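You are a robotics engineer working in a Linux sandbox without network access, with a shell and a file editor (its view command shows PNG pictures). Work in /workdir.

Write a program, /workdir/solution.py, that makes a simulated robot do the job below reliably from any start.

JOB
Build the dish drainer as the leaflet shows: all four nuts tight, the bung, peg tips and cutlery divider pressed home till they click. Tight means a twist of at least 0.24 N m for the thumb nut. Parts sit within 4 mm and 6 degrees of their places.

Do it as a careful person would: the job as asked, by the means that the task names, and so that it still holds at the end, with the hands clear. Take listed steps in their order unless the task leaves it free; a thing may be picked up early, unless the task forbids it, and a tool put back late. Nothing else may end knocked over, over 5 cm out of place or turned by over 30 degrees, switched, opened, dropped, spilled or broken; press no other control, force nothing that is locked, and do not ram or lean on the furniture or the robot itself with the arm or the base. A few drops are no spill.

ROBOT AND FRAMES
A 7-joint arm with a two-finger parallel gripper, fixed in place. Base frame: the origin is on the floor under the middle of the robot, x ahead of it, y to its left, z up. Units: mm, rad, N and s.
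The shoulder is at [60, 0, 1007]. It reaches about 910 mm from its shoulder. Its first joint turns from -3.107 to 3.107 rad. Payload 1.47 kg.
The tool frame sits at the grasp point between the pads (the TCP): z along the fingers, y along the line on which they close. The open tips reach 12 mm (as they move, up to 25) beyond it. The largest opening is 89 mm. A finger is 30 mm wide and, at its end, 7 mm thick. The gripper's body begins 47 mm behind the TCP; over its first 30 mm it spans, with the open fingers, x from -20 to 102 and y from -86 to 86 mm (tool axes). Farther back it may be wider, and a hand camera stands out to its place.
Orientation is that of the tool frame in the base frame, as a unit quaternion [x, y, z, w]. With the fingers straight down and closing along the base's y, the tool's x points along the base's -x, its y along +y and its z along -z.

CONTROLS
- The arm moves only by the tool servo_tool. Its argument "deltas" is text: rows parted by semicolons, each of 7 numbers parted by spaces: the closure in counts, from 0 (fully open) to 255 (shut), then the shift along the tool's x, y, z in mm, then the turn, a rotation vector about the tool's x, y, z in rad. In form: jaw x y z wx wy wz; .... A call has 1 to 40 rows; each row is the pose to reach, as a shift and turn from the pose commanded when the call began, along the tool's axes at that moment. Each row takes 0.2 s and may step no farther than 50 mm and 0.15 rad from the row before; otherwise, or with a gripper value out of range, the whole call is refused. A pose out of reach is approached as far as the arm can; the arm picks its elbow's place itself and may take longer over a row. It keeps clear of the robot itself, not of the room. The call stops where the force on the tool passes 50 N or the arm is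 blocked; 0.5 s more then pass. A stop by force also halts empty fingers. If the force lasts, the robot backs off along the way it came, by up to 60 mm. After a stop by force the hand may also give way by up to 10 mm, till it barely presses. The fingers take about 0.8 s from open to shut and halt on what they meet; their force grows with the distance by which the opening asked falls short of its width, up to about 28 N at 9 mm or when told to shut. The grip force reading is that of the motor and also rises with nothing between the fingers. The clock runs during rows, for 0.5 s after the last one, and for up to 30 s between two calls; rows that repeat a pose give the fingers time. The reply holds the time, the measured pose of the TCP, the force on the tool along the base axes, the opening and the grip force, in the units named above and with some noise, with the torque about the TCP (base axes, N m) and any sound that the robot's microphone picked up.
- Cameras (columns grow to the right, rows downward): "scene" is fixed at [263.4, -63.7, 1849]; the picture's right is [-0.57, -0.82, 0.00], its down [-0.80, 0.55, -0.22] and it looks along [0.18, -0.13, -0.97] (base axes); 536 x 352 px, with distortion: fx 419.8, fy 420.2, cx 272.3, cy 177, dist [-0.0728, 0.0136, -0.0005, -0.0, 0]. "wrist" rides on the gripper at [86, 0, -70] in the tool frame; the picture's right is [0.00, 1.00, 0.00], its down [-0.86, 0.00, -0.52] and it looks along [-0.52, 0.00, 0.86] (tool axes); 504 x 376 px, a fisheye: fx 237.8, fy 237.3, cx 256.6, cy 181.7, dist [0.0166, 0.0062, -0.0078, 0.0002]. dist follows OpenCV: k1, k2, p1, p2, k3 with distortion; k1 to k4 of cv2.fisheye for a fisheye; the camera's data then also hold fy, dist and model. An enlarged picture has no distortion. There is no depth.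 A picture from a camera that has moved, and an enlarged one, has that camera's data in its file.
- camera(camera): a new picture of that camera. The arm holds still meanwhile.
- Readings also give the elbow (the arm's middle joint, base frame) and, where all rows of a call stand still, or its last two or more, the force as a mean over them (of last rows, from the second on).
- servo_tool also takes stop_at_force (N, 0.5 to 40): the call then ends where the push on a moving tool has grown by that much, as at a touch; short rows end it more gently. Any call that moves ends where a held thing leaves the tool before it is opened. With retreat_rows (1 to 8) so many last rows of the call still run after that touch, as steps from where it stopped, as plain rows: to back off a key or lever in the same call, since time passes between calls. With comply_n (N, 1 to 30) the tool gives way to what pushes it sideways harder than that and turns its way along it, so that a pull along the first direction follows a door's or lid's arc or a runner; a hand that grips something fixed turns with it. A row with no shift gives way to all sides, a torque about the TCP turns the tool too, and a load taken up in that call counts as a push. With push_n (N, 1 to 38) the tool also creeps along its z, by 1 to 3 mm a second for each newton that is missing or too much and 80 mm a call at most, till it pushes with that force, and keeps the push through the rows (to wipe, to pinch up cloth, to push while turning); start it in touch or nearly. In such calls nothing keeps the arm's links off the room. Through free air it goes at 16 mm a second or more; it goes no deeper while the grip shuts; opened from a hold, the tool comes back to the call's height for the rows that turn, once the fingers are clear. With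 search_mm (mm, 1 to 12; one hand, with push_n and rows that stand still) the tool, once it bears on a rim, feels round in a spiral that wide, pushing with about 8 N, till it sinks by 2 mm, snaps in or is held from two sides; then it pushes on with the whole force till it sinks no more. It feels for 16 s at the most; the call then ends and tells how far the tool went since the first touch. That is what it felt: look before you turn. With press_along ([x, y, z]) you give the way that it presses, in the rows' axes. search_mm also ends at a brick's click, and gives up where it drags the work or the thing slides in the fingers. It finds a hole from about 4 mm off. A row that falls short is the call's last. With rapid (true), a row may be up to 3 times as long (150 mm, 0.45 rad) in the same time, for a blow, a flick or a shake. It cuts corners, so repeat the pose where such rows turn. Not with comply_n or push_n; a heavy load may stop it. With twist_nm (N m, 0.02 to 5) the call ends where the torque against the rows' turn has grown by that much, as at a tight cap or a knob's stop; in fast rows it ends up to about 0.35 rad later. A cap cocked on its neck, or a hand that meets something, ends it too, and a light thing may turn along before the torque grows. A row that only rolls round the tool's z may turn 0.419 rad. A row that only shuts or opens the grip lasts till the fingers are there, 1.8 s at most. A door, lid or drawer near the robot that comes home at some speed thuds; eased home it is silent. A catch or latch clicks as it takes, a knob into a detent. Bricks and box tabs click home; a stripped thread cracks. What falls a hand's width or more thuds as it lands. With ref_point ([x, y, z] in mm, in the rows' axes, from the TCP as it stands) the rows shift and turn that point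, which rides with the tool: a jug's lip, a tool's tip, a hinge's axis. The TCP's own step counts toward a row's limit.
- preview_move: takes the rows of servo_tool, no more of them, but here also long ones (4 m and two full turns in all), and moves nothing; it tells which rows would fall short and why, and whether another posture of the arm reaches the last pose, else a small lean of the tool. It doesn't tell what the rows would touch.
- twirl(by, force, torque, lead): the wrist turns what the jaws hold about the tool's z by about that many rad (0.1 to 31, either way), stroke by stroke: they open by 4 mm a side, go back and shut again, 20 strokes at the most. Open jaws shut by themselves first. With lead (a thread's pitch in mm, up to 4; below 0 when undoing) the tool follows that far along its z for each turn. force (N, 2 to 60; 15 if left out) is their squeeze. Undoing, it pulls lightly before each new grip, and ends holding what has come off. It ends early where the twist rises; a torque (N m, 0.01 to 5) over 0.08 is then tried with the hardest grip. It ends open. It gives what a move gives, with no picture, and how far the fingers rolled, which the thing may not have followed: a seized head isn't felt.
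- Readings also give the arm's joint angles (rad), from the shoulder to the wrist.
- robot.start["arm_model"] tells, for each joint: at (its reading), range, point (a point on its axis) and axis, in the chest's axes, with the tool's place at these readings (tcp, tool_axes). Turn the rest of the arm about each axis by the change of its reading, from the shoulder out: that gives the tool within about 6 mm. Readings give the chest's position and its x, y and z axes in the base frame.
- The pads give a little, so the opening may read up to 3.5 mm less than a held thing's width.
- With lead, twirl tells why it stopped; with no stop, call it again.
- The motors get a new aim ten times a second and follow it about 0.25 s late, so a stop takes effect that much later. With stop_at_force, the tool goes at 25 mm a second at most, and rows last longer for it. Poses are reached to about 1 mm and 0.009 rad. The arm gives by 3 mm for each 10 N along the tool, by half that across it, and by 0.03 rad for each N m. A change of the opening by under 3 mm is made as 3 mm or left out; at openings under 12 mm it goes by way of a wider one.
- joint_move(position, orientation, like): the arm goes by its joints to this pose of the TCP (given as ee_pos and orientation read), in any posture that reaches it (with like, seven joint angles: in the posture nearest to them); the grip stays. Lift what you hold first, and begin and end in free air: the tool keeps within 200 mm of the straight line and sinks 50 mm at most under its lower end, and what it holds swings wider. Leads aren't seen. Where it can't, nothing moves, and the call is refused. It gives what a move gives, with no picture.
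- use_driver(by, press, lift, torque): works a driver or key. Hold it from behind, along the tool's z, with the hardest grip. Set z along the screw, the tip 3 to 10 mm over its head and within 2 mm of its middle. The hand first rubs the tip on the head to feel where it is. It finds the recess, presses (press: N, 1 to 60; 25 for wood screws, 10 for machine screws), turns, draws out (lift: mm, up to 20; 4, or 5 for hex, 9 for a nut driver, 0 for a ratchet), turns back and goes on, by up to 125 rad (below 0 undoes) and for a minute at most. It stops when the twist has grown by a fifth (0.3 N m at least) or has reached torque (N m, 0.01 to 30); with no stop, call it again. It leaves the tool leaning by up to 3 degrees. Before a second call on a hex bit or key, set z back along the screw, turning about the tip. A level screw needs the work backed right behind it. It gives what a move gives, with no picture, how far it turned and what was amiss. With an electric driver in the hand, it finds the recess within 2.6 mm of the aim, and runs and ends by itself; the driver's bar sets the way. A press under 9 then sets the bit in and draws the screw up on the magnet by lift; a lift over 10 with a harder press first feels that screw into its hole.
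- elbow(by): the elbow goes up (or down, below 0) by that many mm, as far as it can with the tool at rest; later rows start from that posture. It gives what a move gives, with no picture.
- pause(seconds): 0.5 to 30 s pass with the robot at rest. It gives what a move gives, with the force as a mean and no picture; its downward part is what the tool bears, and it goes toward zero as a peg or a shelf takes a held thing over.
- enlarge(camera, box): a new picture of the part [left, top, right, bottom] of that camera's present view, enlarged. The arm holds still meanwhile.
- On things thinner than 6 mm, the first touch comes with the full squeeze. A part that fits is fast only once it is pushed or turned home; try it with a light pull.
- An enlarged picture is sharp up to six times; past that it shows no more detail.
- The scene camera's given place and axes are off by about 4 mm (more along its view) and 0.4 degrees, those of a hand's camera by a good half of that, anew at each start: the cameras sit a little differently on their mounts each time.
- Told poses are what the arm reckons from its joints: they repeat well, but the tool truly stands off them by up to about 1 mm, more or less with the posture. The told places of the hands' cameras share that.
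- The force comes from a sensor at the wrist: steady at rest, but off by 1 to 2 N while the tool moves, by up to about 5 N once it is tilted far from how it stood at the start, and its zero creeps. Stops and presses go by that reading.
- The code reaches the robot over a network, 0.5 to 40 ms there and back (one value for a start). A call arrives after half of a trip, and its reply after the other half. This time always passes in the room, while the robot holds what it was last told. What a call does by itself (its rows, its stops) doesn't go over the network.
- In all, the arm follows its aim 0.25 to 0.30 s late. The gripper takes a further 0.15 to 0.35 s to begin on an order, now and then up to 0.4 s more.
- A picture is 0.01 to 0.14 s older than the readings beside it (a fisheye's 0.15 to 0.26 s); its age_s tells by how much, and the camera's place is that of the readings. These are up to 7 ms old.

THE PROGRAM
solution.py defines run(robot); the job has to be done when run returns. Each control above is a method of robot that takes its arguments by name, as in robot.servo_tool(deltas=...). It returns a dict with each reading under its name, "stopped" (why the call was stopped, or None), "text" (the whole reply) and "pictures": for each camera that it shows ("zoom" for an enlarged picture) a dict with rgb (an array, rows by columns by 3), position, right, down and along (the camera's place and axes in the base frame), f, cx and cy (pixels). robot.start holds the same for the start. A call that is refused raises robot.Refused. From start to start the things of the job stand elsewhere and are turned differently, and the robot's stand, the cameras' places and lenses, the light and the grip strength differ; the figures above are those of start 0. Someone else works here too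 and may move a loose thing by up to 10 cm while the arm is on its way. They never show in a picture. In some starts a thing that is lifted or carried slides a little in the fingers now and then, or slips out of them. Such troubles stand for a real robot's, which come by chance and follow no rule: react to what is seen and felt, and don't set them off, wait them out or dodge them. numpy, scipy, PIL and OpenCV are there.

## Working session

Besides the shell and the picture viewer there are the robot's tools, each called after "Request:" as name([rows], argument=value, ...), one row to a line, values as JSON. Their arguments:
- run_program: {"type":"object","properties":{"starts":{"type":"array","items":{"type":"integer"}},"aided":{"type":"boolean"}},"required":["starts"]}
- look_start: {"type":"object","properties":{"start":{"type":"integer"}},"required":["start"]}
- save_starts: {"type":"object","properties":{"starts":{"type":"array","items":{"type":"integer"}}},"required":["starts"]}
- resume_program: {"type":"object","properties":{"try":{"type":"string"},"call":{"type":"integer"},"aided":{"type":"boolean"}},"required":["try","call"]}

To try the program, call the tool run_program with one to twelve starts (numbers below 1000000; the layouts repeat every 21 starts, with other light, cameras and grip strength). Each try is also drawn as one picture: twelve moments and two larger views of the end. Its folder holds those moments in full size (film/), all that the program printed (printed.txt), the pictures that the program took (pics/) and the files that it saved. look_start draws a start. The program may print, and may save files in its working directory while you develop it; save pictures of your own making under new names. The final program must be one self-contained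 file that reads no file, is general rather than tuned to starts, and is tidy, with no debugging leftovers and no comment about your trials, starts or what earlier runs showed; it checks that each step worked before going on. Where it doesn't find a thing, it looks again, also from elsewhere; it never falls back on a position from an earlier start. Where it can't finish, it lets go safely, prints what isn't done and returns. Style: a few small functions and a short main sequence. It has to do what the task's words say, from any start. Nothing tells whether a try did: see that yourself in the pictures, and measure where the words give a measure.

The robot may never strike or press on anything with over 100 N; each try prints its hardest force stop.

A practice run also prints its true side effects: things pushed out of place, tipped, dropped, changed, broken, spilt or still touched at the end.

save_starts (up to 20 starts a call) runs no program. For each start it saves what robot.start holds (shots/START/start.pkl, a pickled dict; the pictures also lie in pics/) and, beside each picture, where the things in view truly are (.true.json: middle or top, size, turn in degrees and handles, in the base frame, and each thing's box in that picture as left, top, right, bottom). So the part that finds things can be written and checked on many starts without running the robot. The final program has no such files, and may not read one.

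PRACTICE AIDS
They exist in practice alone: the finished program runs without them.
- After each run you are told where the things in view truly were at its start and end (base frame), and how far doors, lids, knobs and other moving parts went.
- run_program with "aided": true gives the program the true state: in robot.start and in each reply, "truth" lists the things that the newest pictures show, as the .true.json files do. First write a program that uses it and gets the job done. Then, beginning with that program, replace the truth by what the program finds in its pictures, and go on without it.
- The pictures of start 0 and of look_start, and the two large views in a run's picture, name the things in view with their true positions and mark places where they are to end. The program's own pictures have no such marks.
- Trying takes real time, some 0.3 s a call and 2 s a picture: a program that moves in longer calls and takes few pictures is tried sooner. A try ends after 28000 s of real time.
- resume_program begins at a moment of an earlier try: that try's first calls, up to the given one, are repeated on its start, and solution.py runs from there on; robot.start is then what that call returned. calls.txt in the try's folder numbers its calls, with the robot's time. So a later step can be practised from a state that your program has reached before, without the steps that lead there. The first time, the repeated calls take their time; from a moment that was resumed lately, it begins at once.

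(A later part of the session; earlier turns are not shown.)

View /workdir/dev/t.png

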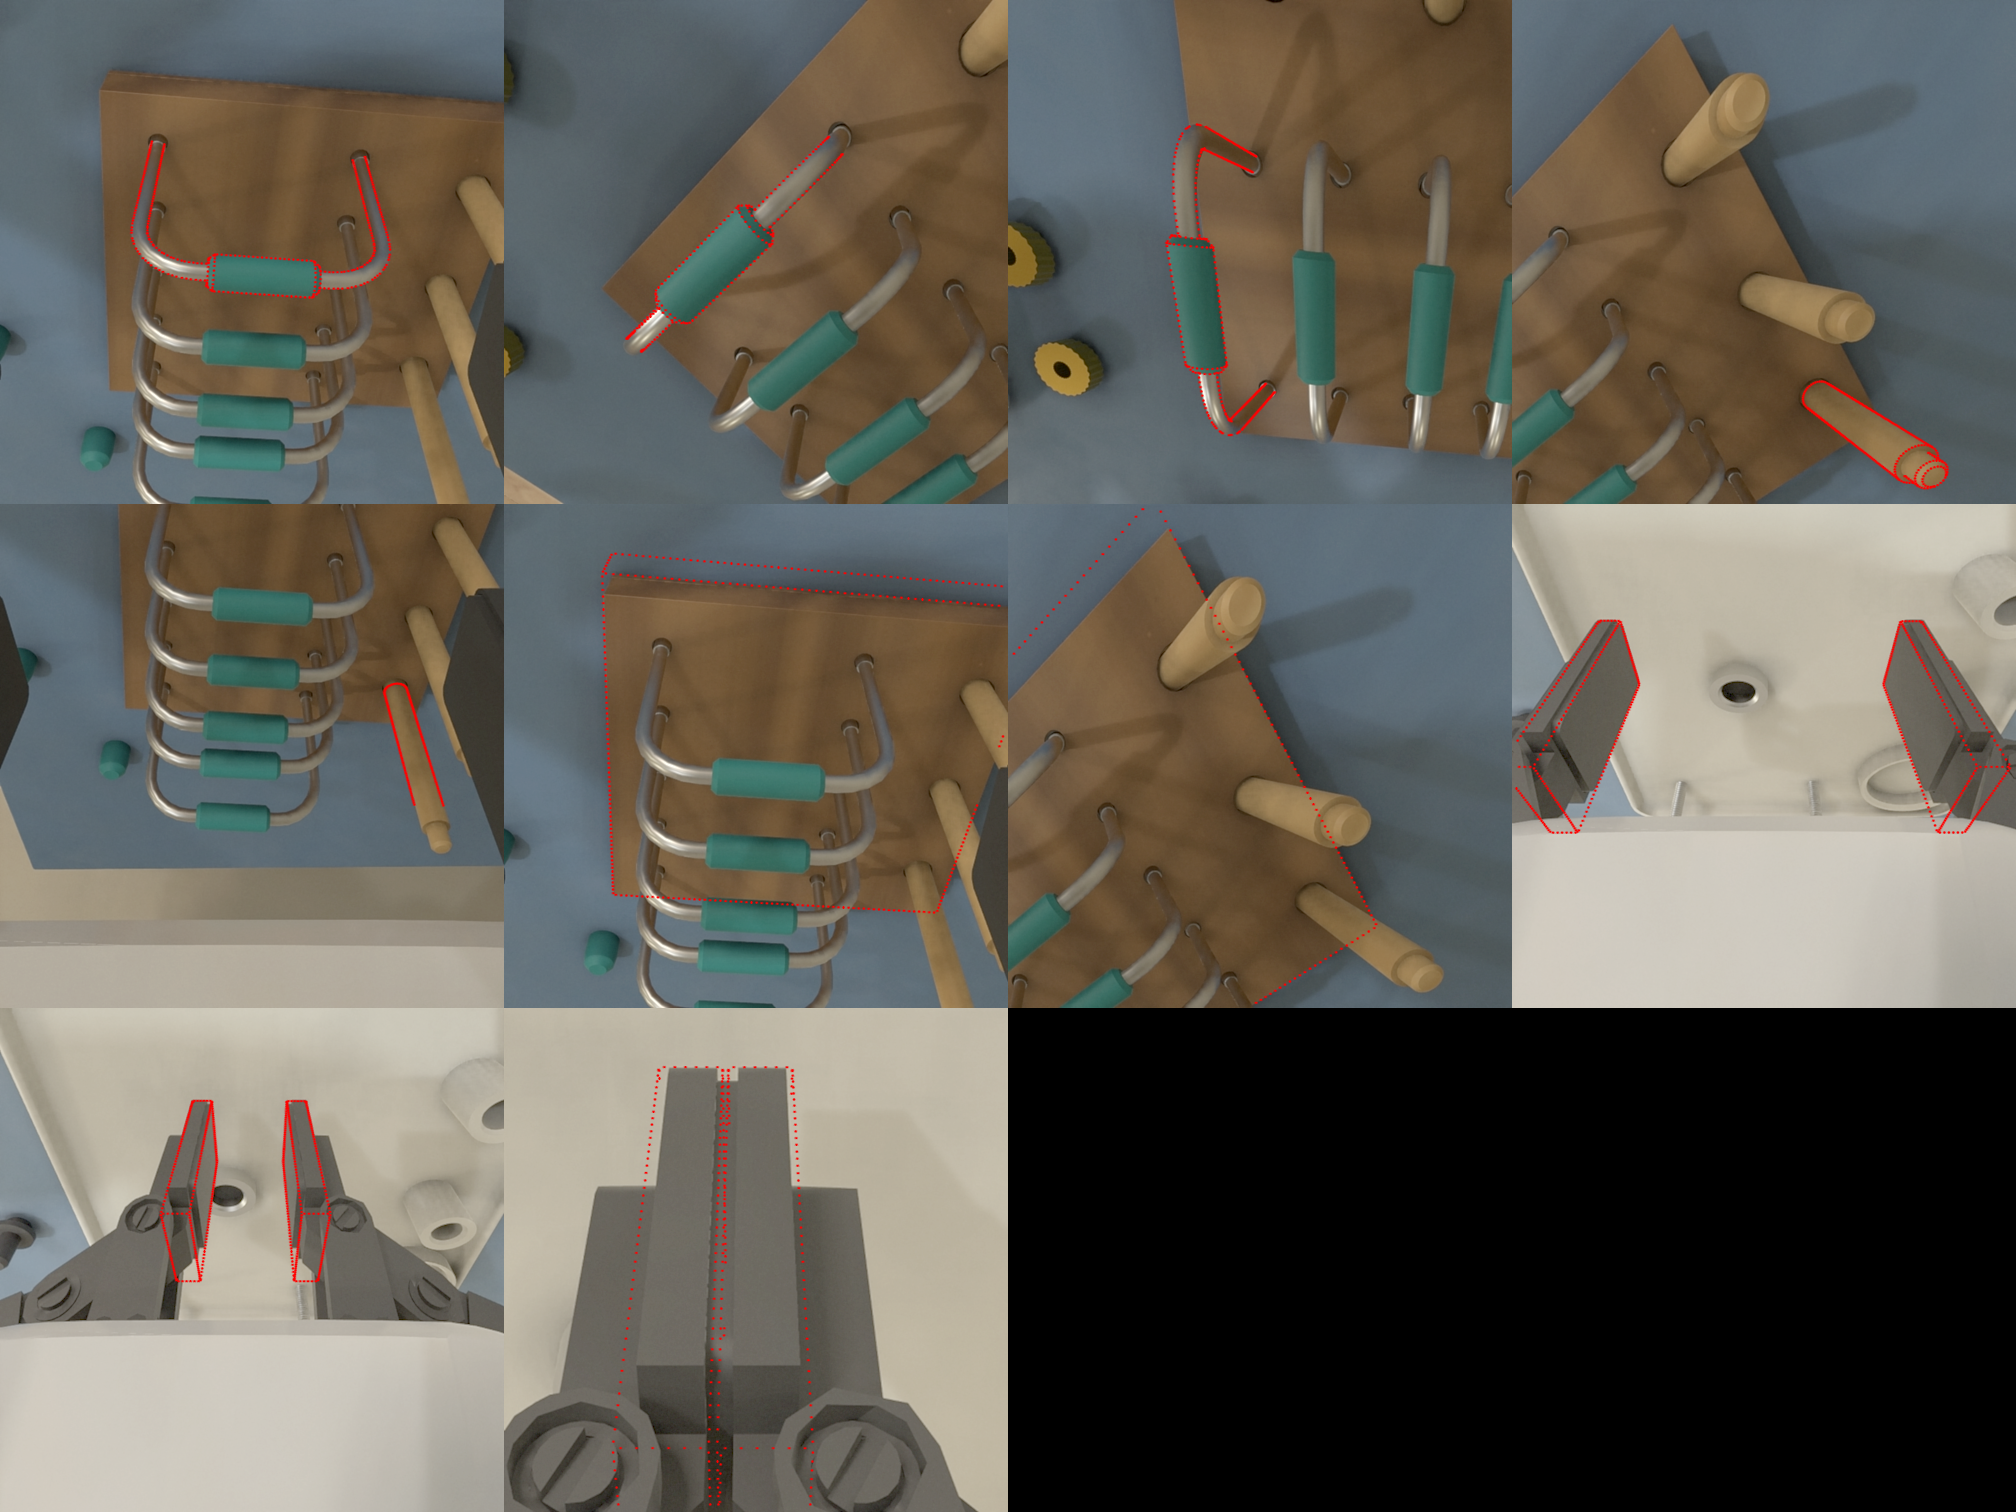

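```bash
cd /workdir && ls -la . src dev runs && cat src/a_geom.py
```

```text
.:
total 40
drwxr-xr-x  8 agent agent 4096 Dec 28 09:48 .
drwxr-xr-x 22 root  root  4096 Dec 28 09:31 ..
drwxr-xr-x  2 agent agent 4096 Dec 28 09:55 dev
drwxr-xr-x  2 agent agent 4096 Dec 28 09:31 pics
drwxr-xr-x  8 agent agent 4096 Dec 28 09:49 runs
drwxr-xr-x 42 agent agent 4096 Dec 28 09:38 shots
-rw-r--r--  1 agent agent 6358 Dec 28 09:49 solution.py
drwxr-xr-x  2 agent agent 4096 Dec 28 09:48 src
drwxr-xr-x  3 agent agent 4096 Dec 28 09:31 start0

dev:
total 17920
drwxr-xr-x 2 agent agent    4096 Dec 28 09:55 .
drwxr-xr-x 8 agent agent    4096 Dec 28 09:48 ..
-rw-r--r-- 1 agent agent    2356 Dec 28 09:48 cal.py
-rw-r--r-- 1 agent agent    2308 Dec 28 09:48 cal1.py
-rw-r--r-- 1 agent agent    2196 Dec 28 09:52 cal2.py
-rw-r--r-- 1 agent agent     781 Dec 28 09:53 cal3.py
-rw-r--r-- 1 agent agent    3064 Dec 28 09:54 cal4.py
-rw-r--r-- 1 agent agent    2426 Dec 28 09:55 cal5.py
-rw-r--r-- 1 agent agent    1595 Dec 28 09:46 chk.py
-rw-r--r-- 1 agent agent    1330 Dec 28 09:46 chk2.py
-rw-r--r-- 1 agent agent    1149 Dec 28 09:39 e1.py
-rw-r--r-- 1 agent agent    2184 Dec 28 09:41 e2.py
-rw-r--r-- 1 agent agent    2798 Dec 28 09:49 e3.py
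-rw-r--r-- 1 agent agent    3560 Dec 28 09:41 lib0.py
-rw-r--r-- 1 agent agent     887 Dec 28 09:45 ltile.py
-rw-r--r-- 1 agent agent 2517074 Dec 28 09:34 m_scene0.png
-rw-r--r-- 1 agent agent 2350977 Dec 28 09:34 m_scene1.png
-rw-r--r-- 1 agent agent  521610 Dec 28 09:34 m_scene2.png
-rw-r--r-- 1 agent agent 2377033 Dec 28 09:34 m_wrist0.png
-rw-r--r-- 1 agent agent 2389625 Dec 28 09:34 m_wrist1.png
-rw-r--r-- 1 agent agent  452684 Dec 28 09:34 m_wrist2.png
-rw-r--r-- 1 agent agent     707 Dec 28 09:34 mont.py
-rw-r--r-- 1 agent agent    1012 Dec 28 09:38 stats.py
-rw-r--r-- 1 agent agent 2787713 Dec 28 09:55 t.png
-rw-r--r-- 1 agent agent 2380266 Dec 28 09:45 t2.png
-rw-r--r-- 1 agent agent 2471152 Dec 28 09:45 t3.png
-rw-r--r-- 1 agent agent     603 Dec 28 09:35 tile.py
-rw-r--r-- 1 agent agent    1173 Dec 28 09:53 x1.pkl
-rw-r--r-- 1 agent agent    1173 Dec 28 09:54 x2.pkl

runs:
total 32
drwxr-xr-x 8 agent agent 4096 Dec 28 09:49 .
drwxr-xr-x 8 agent agent 4096 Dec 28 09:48 ..
drwxr-xr-x 3 agent agent 4096 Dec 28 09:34 002_start1
drwxr-xr-x 4 agent agent 4096 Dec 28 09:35 003_start7
drwxr-xr-x 4 agent agent 4096 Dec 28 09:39 005_start7
drwxr-xr-x 4 agent agent 4096 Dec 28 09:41 006_start11
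drwxr-xr-x 4 agent agent 4096 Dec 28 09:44 007_start11
drwxr-xr-x 4 agent agent 4096 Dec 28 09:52 008_start11

src:
total 28
drwxr-xr-x 2 agent agent 4096 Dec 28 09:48 .
drwxr-xr-x 8 agent agent 4096 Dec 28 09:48 ..
-rw-r--r-- 1 agent agent 7230 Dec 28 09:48 a_geom.py
-rw-r--r-- 1 agent agent 8810 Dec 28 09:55 b_view.py
"""Builds the dish drainer: bung, rails, nuts, hoops, pegs, peg tips, cup and divider."""
import itertools

import cv2
import numpy as np
from scipy import ndimage
from scipy.optimize import least_squares
from scipy.spatial import cKDTree
from scipy.spatial.transform import Rotation

# ---------------------------------------------------------------- poses (4 x 4, mm and rad)

UP = np.array([0.0, 0.0, 1.0])


def unit(v):
    return v / (np.linalg.norm(v, axis=-1, keepdims=True) + 1e-12)


def wrap(angle, period=2 * np.pi):
    return (angle + period / 2) % period - period / 2


def frame(axes, origin):
    pose = np.eye(4)
    pose[:3, :3], pose[:3, 3] = axes, origin
    return pose


def shift(x=0.0, y=0.0, z=0.0):
    return frame(np.eye(3), (x, y, z))


def turn(x=0.0, y=0.0, z=0.0):
    return frame(Rotation.from_rotvec([x, y, z]).as_matrix(), 0)


def from_twist(twist):
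    return frame(Rotation.from_rotvec(twist[3:]).as_matrix(), twist[:3])


def to_twist(pose):
    return np.r_[pose[:3, 3], Rotation.from_matrix(pose[:3, :3]).as_rotvec()]


def inv(pose):
    return frame(pose[:3, :3].T, -pose[:3, :3].T @ pose[:3, 3])


def apply(pose, points):
    return np.asarray(points, float) @ pose[:3, :3].T + pose[:3, 3]


def heading(pose):
    return np.arctan2(pose[1, 0], pose[0, 0])


def lean(pose):
    return np.arccos(np.clip(pose[2, 2], -1, 1))


def apart(a, b):
    """Level distance between two poses."""
    return np.linalg.norm(a[:2, 3] - b[:2, 3])


def along(corners, step):
    """Evenly spaced points on a polyline, with their directions."""
    corners = np.asarray(corners, float)
    run = np.r_[0, np.cumsum(np.linalg.norm(np.diff(corners, axis=0), axis=1))]
    count = max(2, int(run[-1] / step))
    at = (np.arange(count) + 0.5) * run[-1] / count
    piece = np.clip(np.searchsorted(run, at) - 1, 0, len(corners) - 2)
    way = unit(corners[piece + 1] - corners[piece])
    return corners[piece] + way * (at - run[piece])[:, None], way


def circle(radius, z, step, centre=(0, 0)):
    angle = np.linspace(0, 2 * np.pi, max(12, int(2 * np.pi * radius / step)), endpoint=False)
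    c, s = np.cos(angle), np.sin(angle)
    return np.c_[centre[0] + radius * c, centre[1] + radius * s, 0 * c + z], np.c_[-s, c, 0 * c]


def joined(curves):
    return tuple(np.concatenate(part) for part in zip(*curves))


# ---------------------------------------------------------------- solids and their outlines

class Turned:
    """A solid of revolution about z, from an anticlockwise outline of (radius, z) corners."""

    def __init__(self, *profile):
        self.profile = np.array(profile, float)
        side = unit(np.roll(self.profile, -1, axis=0) - self.profile)
        self.normals = np.c_[side[:, 1], -side[:, 0]]
        self.low = self.profile[:, 1].min() - 1
        cells = np.round((self.profile - [0, self.low]) * 10).astype(np.int32)
        section = cv2.fillPoly(np.zeros(cells.max(0)[::-1] + 10, np.uint8), [cells], 1)
        self.section = cv2.erode(section, np.ones((5, 5), np.uint8)) > 0

    def inside(self, p):
        rows, cols = self.section.shape
        row = np.clip((p[..., 2] - self.low) * 10 + 0.5, 0, rows - 1).astype(int)
        col = np.clip(np.hypot(p[..., 0], p[..., 1]) * 10 + 0.5, 0, cols - 1).astype(int)
        return self.section[row, col]

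    def outline(self, eye, step):
        curves, out, azimuth = [], np.hypot(eye[0], eye[1]), np.arctan2(eye[1], eye[0])
        for i, (r, z) in enumerate(self.profile):
            before, after = self.normals[i - 1], self.normals[i]
            if r > 0:
                points, ways = circle(r, z, step)
                toward = points[:, :2] @ eye[:2] / r - r
                faces = [n[0] * toward + n[1] * (eye[2] - z) > 0 for n in (before, after)]
                sharp = before[0] * after[1] - before[1] * after[0] > 0.4
                keep = faces[0] | faces[1] if sharp else faces[0] ^ faces[1]
                curves.append((points[keep], ways[keep]))
            ends = np.array([(r, z), self.profile[(i + 1) % len(self.profile)]])
            graze = after[0] * r + after[1] * (z - eye[2])
            if after[0] > 0.1 and abs(graze) < after[0] * out:
                for angle in azimuth + np.array([-1, 1]) * np.arccos(graze / (after[0] * out)):
                    line = np.c_[np.outer(ends[:, 0], [np.cos(angle), np.sin(angle)]), ends[:, 1]]
                    curves.append(along(line, step))
        return joined(curves)


class Block:
    """A box between two corners, with upright bores of (x, radius) on its middle line."""

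    def __init__(self, low, high, bores=()):
        self.low, self.high, self.bores = np.array(low, float), np.array(high, float), bores

    def inside(self, p):
        return ((p > self.low + 0.2) & (p < self.high - 0.2)).all(-1)

    def corners(self):
        return np.array(list(itertools.product(*zip(self.low, self.high))))

    def outline(self, eye, step):
        edges = [along([a, b], step) for a, b in itertools.combinations(self.corners(), 2)
                 if np.count_nonzero(a != b) == 1]
        face = self.high[2] if eye[2] > self.low[2] else self.low[2]
        return joined(edges + [circle(r, face, step / 3, (x, 0)) for x, r in self.bores])

    def hides(self, eye, points):
        ray = points - eye + 1e-9
        a, b = (self.low - eye) / ray, (self.high - eye) / ray
        enter, leave = np.minimum(a, b).max(1), np.maximum(a, b).min(1)
        return (enter < leave) & (enter < 0.995) & (leave > 0)


class Wire:
    """A round wire along a polyline."""

    def __init__(self, path, radius):
        self.path, self.radius = path, radius
        self.core = cKDTree(along(path, radius / 4)[0])

    def inside(self, p):
        return np.isfinite(self.core.query(p, distance_upper_bound=self.radius - 0.2)[0])

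    def outline(self, eye, step):
        points, ways = along(self.path, step)
        across = np.cross(ways, unit(points - eye))
        clear = np.linalg.norm(across, axis=1) > 0.1
        points, ways, across = points[clear], ways[clear], unit(across[clear]) * self.radius
        return joined([(points + across, ways), (points - across, ways)])


class Shape:
    """Solids at their poses; `covers` only hide others and have no outline of their own."""

    def __init__(self, solids, covers=(), step=1.5):
        self.solids, self.covers, self.step = list(solids), list(covers), step

    def placed(self, pose):
        return [(solid, pose @ at) for solid, at in self.solids]

    def outline(self, eye):
        """Edge points that can be seen from eye, with the edges' directions."""
        curves = []
        for solid, at in self.solids:
            points, ways = solid.outline(apply(inv(at), eye), self.step)
            curves.append((apply(at, points), ways @ at[:3, :3].T))
        points, ways = joined(curves)
        stages = np.r_[np.geomspace(0.6, 12, 9), np.arange(15, 130, 3.5)]
        sight = points[:, None] + unit(eye - points)[:, None] * stages[:, None]
        for solid, at in self.solids + self.covers:
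            seen = ~solid.inside(apply(inv(at), sight)).any(1)
            points, ways, sight = points[seen], ways[seen], sight[seen]
        return points, ways
```

```bash
cd /workdir && cat src/b_view.py && cat dev/lib0.py
```

```text
# ---------------------------------------------------------------- pictures and fitting

TONES = np.float32([[1 / 3, 1 / 3, 1 / 3], [0.8, 0, -0.8], [-0.6, 1.2, -0.6]])  # brightness and two hues


class View:
    """A picture with its camera's pose, and the solids of the hand that block its sight."""

    def __init__(self, picture, pose=None, hand=None):
        self.rgb, self.hand = picture["rgb"], hand
        self.pose = told_pose(picture) if pose is None else pose
        self.focal = np.array([picture["f"], picture.get("fy", picture["f"])])
        self.centre = np.array([picture["cx"], picture["cy"]])
        self.model, self.dist = picture.get("model"), picture.get("dist")
        self.size = np.array(self.rgb.shape[1::-1])
        self.cache = {}

    @property
    def eye(self):
        return self.pose[:3, 3]

    def project(self, points):
        p = apply(inv(self.pose), points)
        out = np.hypot(p[..., :1], p[..., 1:2]) + 1e-9
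        if self.model == "fisheye":
            angle = np.arctan2(out, p[..., 2:])
            r = np.minimum(angle, 1.3)
            r = angle * np.polyval(np.r_[self.dist[::-1], 1], r * r)
        else:
            r = np.minimum(out / np.maximum(p[..., 2:], 1e-3), 50)
            if self.model:
                r = r * np.polyval([self.dist[4], self.dist[1], self.dist[0], 1], np.minimum(r * r, 1.5))
        return p[..., :2] / out * r * self.focal + self.centre

    def shows(self, points, margin=3):
        """Which points lie in the picture and not behind the hand."""
        points = np.atleast_2d(points)
        pixels = self.project(points)
        seen = ((pixels >= margin) & (pixels < self.size - 1 - margin)).all(1)
        if self.model == "fisheye":
            seen &= np.linalg.norm(pixels - self.centre, axis=1) < self.size[0] / 2 - 6
        if self.hand:
            tool, blocks = self.hand
            eye, local = apply(inv(tool), self.eye), apply(inv(tool), points)
            for block in blocks:
                seen &= ~block.hides(eye, local)
        return seen

    def scale(self, point):
        """Pixels per mm at a point."""
        across = unit(np.cross(point - self.eye, self.pose[:3, 1]))
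        return float(np.linalg.norm(self.project(point + across) - self.project(point)))

    def smooth(self, blur):
        if blur not in self.cache:
            self.cache[blur] = cv2.GaussianBlur(self.rgb.astype(np.float32), (0, 0), blur) + 12
        return self.cache[blur]

    def edges(self, blur):
        """Edge directions as doubled angles; length 1 at a clear edge, 0 where there is none."""
        if ("edges", blur) not in self.cache:
            dy, dx = np.gradient(np.log(self.smooth(blur)) @ TONES.T * blur, axis=(0, 1))
            power = (dx * dx + dy * dy).sum(2)
            floor = 0.012 ** 2 + 2 * np.median(power)
            self.cache["edges", blur] = ((dx + 1j * dy) ** 2).sum(2) / (power + floor)
        return self.cache["edges", blur]


def told_pose(picture):
    axes = np.array([picture["right"], picture["down"], picture["along"]]).T
    return frame(Rotation.from_matrix(axes).as_matrix(), picture["position"])


def sample(image, pixels):
    pixels = pixels.astype(np.float32)
    return cv2.remap(image, pixels[..., 0], pixels[..., 1], cv2.INTER_LINEAR, borderMode=cv2.BORDER_REPLICATE)


def seen_outline(view, shape, pose):
    points, ways = shape.outline(apply(inv(pose), view.eye))
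    seen = view.shows(apply(pose, points))
    return points[seen], ways[seen]


def drawn(view, pose, points, ways):
    """Where outline points fall in a picture, and the outline's normals there."""
    pixels = view.project(apply(pose, points))
    way = unit(view.project(apply(pose, points + 0.1 * ways)) - pixels)
    return pixels, np.c_[way[:, 1], -way[:, 0]]


def agreement(view, pixels, normals, blur, offsets):
    """How well an outline lies on the picture's edges (1 at best), for each pixel offset."""
    at = np.round(pixels + offsets[:, None]).astype(int)
    inside = ((at >= 0) & (at < view.size)).all(-1)
    at = np.clip(at, 0, view.size - 1)
    doubled = (normals[:, 0] - 1j * normals[:, 1]) ** 2
    return ((view.edges(blur)[at[..., 1], at[..., 0]] * doubled).real * inside).mean(1)


def match(views, shape, pose):
    """How well the shape at this pose agrees with the pictures: about 0.7 if it is there, 0 if not."""
    total, count = 0.0, 0
    for view in views:
        points, ways = seen_outline(view, shape, pose)
        if len(points):
            total += len(points) * agreement(view, *drawn(view, pose, points, ways), 1.4, np.zeros((1, 2)))[0]
            count += len(points)
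    return total / max(count, 30)


def slide(view, shape, pose, reach, plane):
    """The best score and pose within reach (mm) of a pose, moving along the two rows of plane."""
    points, ways = seen_outline(view, shape, pose)
    if len(points) < 12:
        return -1.0, pose
    thin = slice(None, None, 1 + len(points) // 250)
    points, ways = points[thin], ways[thin]
    middle = apply(pose, points.mean(0))
    gain = (view.project(middle + plane) - view.project(middle)).T
    radius = reach * np.linalg.norm(gain, 2)
    pace = float(np.clip(np.round(radius / 20), 1, 4))
    line = np.arange(-np.ceil(radius / pace), np.ceil(radius / pace) + 1) * pace
    offsets = np.stack(np.meshgrid(line, line), -1).reshape(-1, 2)
    moves = offsets @ np.linalg.pinv(gain).T
    near = np.linalg.norm(moves, axis=1) <= reach
    scores = agreement(view, *drawn(view, pose, points, ways), 1.0 + 0.5 * pace, offsets[near])
    return scores.max(), shift(*(moves[near][scores.argmax()] @ plane)) @ pose


def nearest_edges(view, pixels, normals, span):
    """For each outline pixel: how far along its normal an edge lies, and how clear it is (0 to 1)."""
    line = np.arange(-span - 1, span + 1.01, 0.5)
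    colours = sample(view.smooth(1.0), pixels[:, None] + normals[:, None] * line[:, None])
    tones = colours / colours.mean(1, keepdims=True) @ TONES.T
    slope = np.linalg.norm(tones[:, 2:] - tones[:, :-2], axis=2)
    left, mid, right = slope[:, :-2], slope[:, 1:-1], slope[:, 2:]
    clear = mid ** 2 / (mid ** 2 + 0.025 ** 2) * ((mid >= left) & (mid > right))
    best = np.arange(len(mid)), (clear * np.exp(-(line[2:-2] / span) ** 2)).argmax(1)
    bend = np.minimum((left - 2 * mid + right)[best], -1e-6)
    return line[2:-2][best[1]] + np.clip(0.25 * (left - right)[best] / bend, -0.25, 0.25), clear[best]


def refine(views, shape, pose, expected, spread, about, spans=(6, 4, 4, 2.5, 2.5, 2, 2)):
    """Pulls a pose onto the pictures' edges. It may differ from `expected` by about `spread`
    (three shifts and three turns, in the frame `about`)."""
    spread = np.maximum(spread, 1e-5)
    twist = to_twist(inv(about) @ pose @ inv(expected) @ about)
    for k, span in enumerate(spans):
        if k % 3 == 0:
            outlines = [(view,) + seen_outline(view, shape, pose) for view in views]
        rows, gaps, weights = [], [], []
        for view, points, ways in outlines:
            if len(points) < 6:
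                continue
            pixels, normals = drawn(view, pose, points, ways)
            gap, clear = nearest_edges(view, pixels, normals, span)
            places = apply(pose, points)
            gain = np.stack([((view.project(places + 0.1 * axis) - pixels) * normals).sum(1) * 10
                             for axis in about[:3, :3].T], 1)
            rows.append(np.c_[gain, np.cross(apply(inv(about), places) - twist[:3], gain)])
            gaps.append(gap)
            weights.append(clear)
        if not rows:
            break
        rows, gaps, weights = np.vstack(rows), np.concatenate(gaps), np.concatenate(weights)
        weights *= 60 / max(len(gaps), 60)
        step = np.zeros(6)
        for _ in range(4):
            weight = weights / (1 + ((gaps - rows @ step) / (0.35 * span)) ** 2)
            step = np.linalg.solve(rows.T @ (rows * weight[:, None]) + np.diag(spread ** -2.0),
                                   rows.T @ (gaps * weight) - twist / spread ** 2)
        twist = twist + step
        pose = about @ from_twist(twist) @ inv(about) @ expected
    return pose


def fit(views, shape, expected, spread, reach, about=None, guesses=None, plane=np.eye(3)[:2]):
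    """The score and pose of a shape near where it is expected: each guess is slid over the first
    picture, and the best are refined on all."""
    about = expected if about is None else about
    slid = [slide(views[0], shape, guess, reach, plane) for guess in guesses or [expected]]
    slid.sort(key=lambda found: -found[0])
    poses = [refine(views, shape, pose, expected, spread, about) for _, pose in slid[:2]]
    return max(((match(views, shape, pose), pose) for pose in poses), key=lambda found: found[0])


import numpy as np, cv2, pickle, time
from scipy.spatial.transform import Rotation as Rot
def down(yaw, tilt=0.0):
    """tool pointing down, camera side (tool x) toward yaw+pi: the camera looks toward yaw; tilt>0 leans z toward yaw"""
    c,s=np.cos(yaw),np.sin(yaw)
    R=np.array([[-c,-s,0],[-s,c,0],[0,0,-1.]])
    return R@Rot.from_rotvec([0,-tilt,0]).as_matrix()
class Arm:
    def __init__(s,robot):
        s.r=robot; s.last=robot.start; s.jaw=0; s.log=[]
    @property
    def p(s): return np.array(s.last['ee_pos'],float)
    @property
    def R(s): return Rot.from_quat(s.last['orientation']).as_matrix()
    def call(s,name,**k):
        t=time.time()
        r=getattr(s.r,name)(**k)
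        if 'ee_pos' in r: s.last=r
        s.log.append((name,k,r))
        r['real']=time.time()-t
        return r
    def rows(s,p,R,step=40,rstep=0.14,n=None):
        d=s.R.T@(np.array(p,float)-s.p); w=Rot.from_matrix(s.R.T@R).as_rotvec()
        n=n or max(1,int(np.ceil(max(np.linalg.norm(d)/step,np.linalg.norm(w)/rstep))))
        return [np.r_[d*i/n,w*i/n] for i in range(1,n+1)]
    def servo(s,rows,jaw=None,**k):
        if jaw is not None: s.jaw=jaw
        return s.call('servo_tool',deltas=';'.join(f"{int(s.jaw)} "+' '.join(f'{v:.4f}' for v in r) for r in rows),**k)
    def go(s,p,R=None,jaw=None,step=40,**k):
        R=s.R if R is None else R
        rows=s.rows(p,R,step)
        while len(rows)>40:
            s.servo(rows[:40],jaw,**k); rows=s.rows(p,R,step)
        return s.servo(rows,jaw,**k)
    def grip(s,jaw): return s.servo([np.zeros(6)],jaw)
    def cam(s,c='wrist'): return s.call('camera',camera=c)['pictures'][c]
    def zoom(s,box,c='wrist'): return s.call('enlarge',camera=c,box=[int(round(b)) for b in box])['pictures']['zoom']
    def zoom_at(s,pic,P,w=84,c='wrist'):
        u,v=project(pic,P); H,W=pic['rgb'].shape[:2]; h=w*(1 if c=='wrist' else H/W)
        u=np.clip(u,w/2,W-w/2); v=np.clip(v,h/2,H-h/2)
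        return s.zoom([u-w/2,v-h/2,u+w/2,v+h/2],c)
    def save(s,f='log.pkl'): pickle.dump(s.log,open(f,'wb'))
    def show(s,tag=''):
        r=s.last; print(tag,'|',r['text'].replace('\n',' | '),'| real %.2f'%r.get('real',0), list(r.get('pictures',{}).keys()))
def project(pic,P):
    d=np.asarray(P,float)-pic['position']
    x,y,z=d@pic['right'],d@pic['down'],d@pic['along']
    x,y=x/z,y/z
    m=pic.get('model')
    if m=='fisheye':
        r=np.hypot(x,y)+1e-12; th=np.arctan(r); k=pic['dist']
        f=th*(1+k[0]*th**2+k[1]*th**4+k[2]*th**6+k[3]*th**8)/r; x,y=x*f,y*f
    elif m:
        k=pic['dist']; r2=x*x+y*y; f=1+k[0]*r2+k[1]*r2**2+k[4]*r2**3
        x,y=x*f+2*k[2]*x*y+k[3]*(r2+2*x*x),y*f+k[2]*(r2+2*y*y)+2*k[3]*x*y
    return np.stack([pic['f']*x+pic['cx'],pic.get('fy',pic['f'])*y+pic['cy']],-1)
def rays(pic,uv):
    uv=np.asarray(uv,float); x=(uv[...,0]-pic['cx'])/pic['f']; y=(uv[...,1]-pic['cy'])/pic.get('fy',pic['f'])
    m=pic.get('model'); z=np.ones_like(x)
    if m=='fisheye':
        k=pic['dist']; rd=np.hypot(x,y)+1e-12; th=rd.copy()
        for _ in range(8): th=rd/(1+k[0]*th**2+k[1]*th**4+k[2]*th**6+k[3]*th**8)
        x,y,z=x/rd*np.sin(th),y/rd*np.sin(th),np.cos(th)
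    elif m:
        k=pic['dist']; x0,y0=x,y
        for _ in range(8):
            r2=x*x+y*y; f=1+k[0]*r2+k[1]*r2**2+k[4]*r2**3
            x,y=(x0-2*k[2]*x*y-k[3]*(r2+2*x*x))/f,(y0-k[2]*(r2+2*y*y)-2*k[3]*x*y)/f
    return x[...,None]*pic['right']+y[...,None]*pic['down']+z[...,None]*pic['along']
def onplane(pic,uv,z):
    d=rays(pic,uv); return pic['position']+d*((z-pic['position'][2])/d[...,2])[...,None]
```

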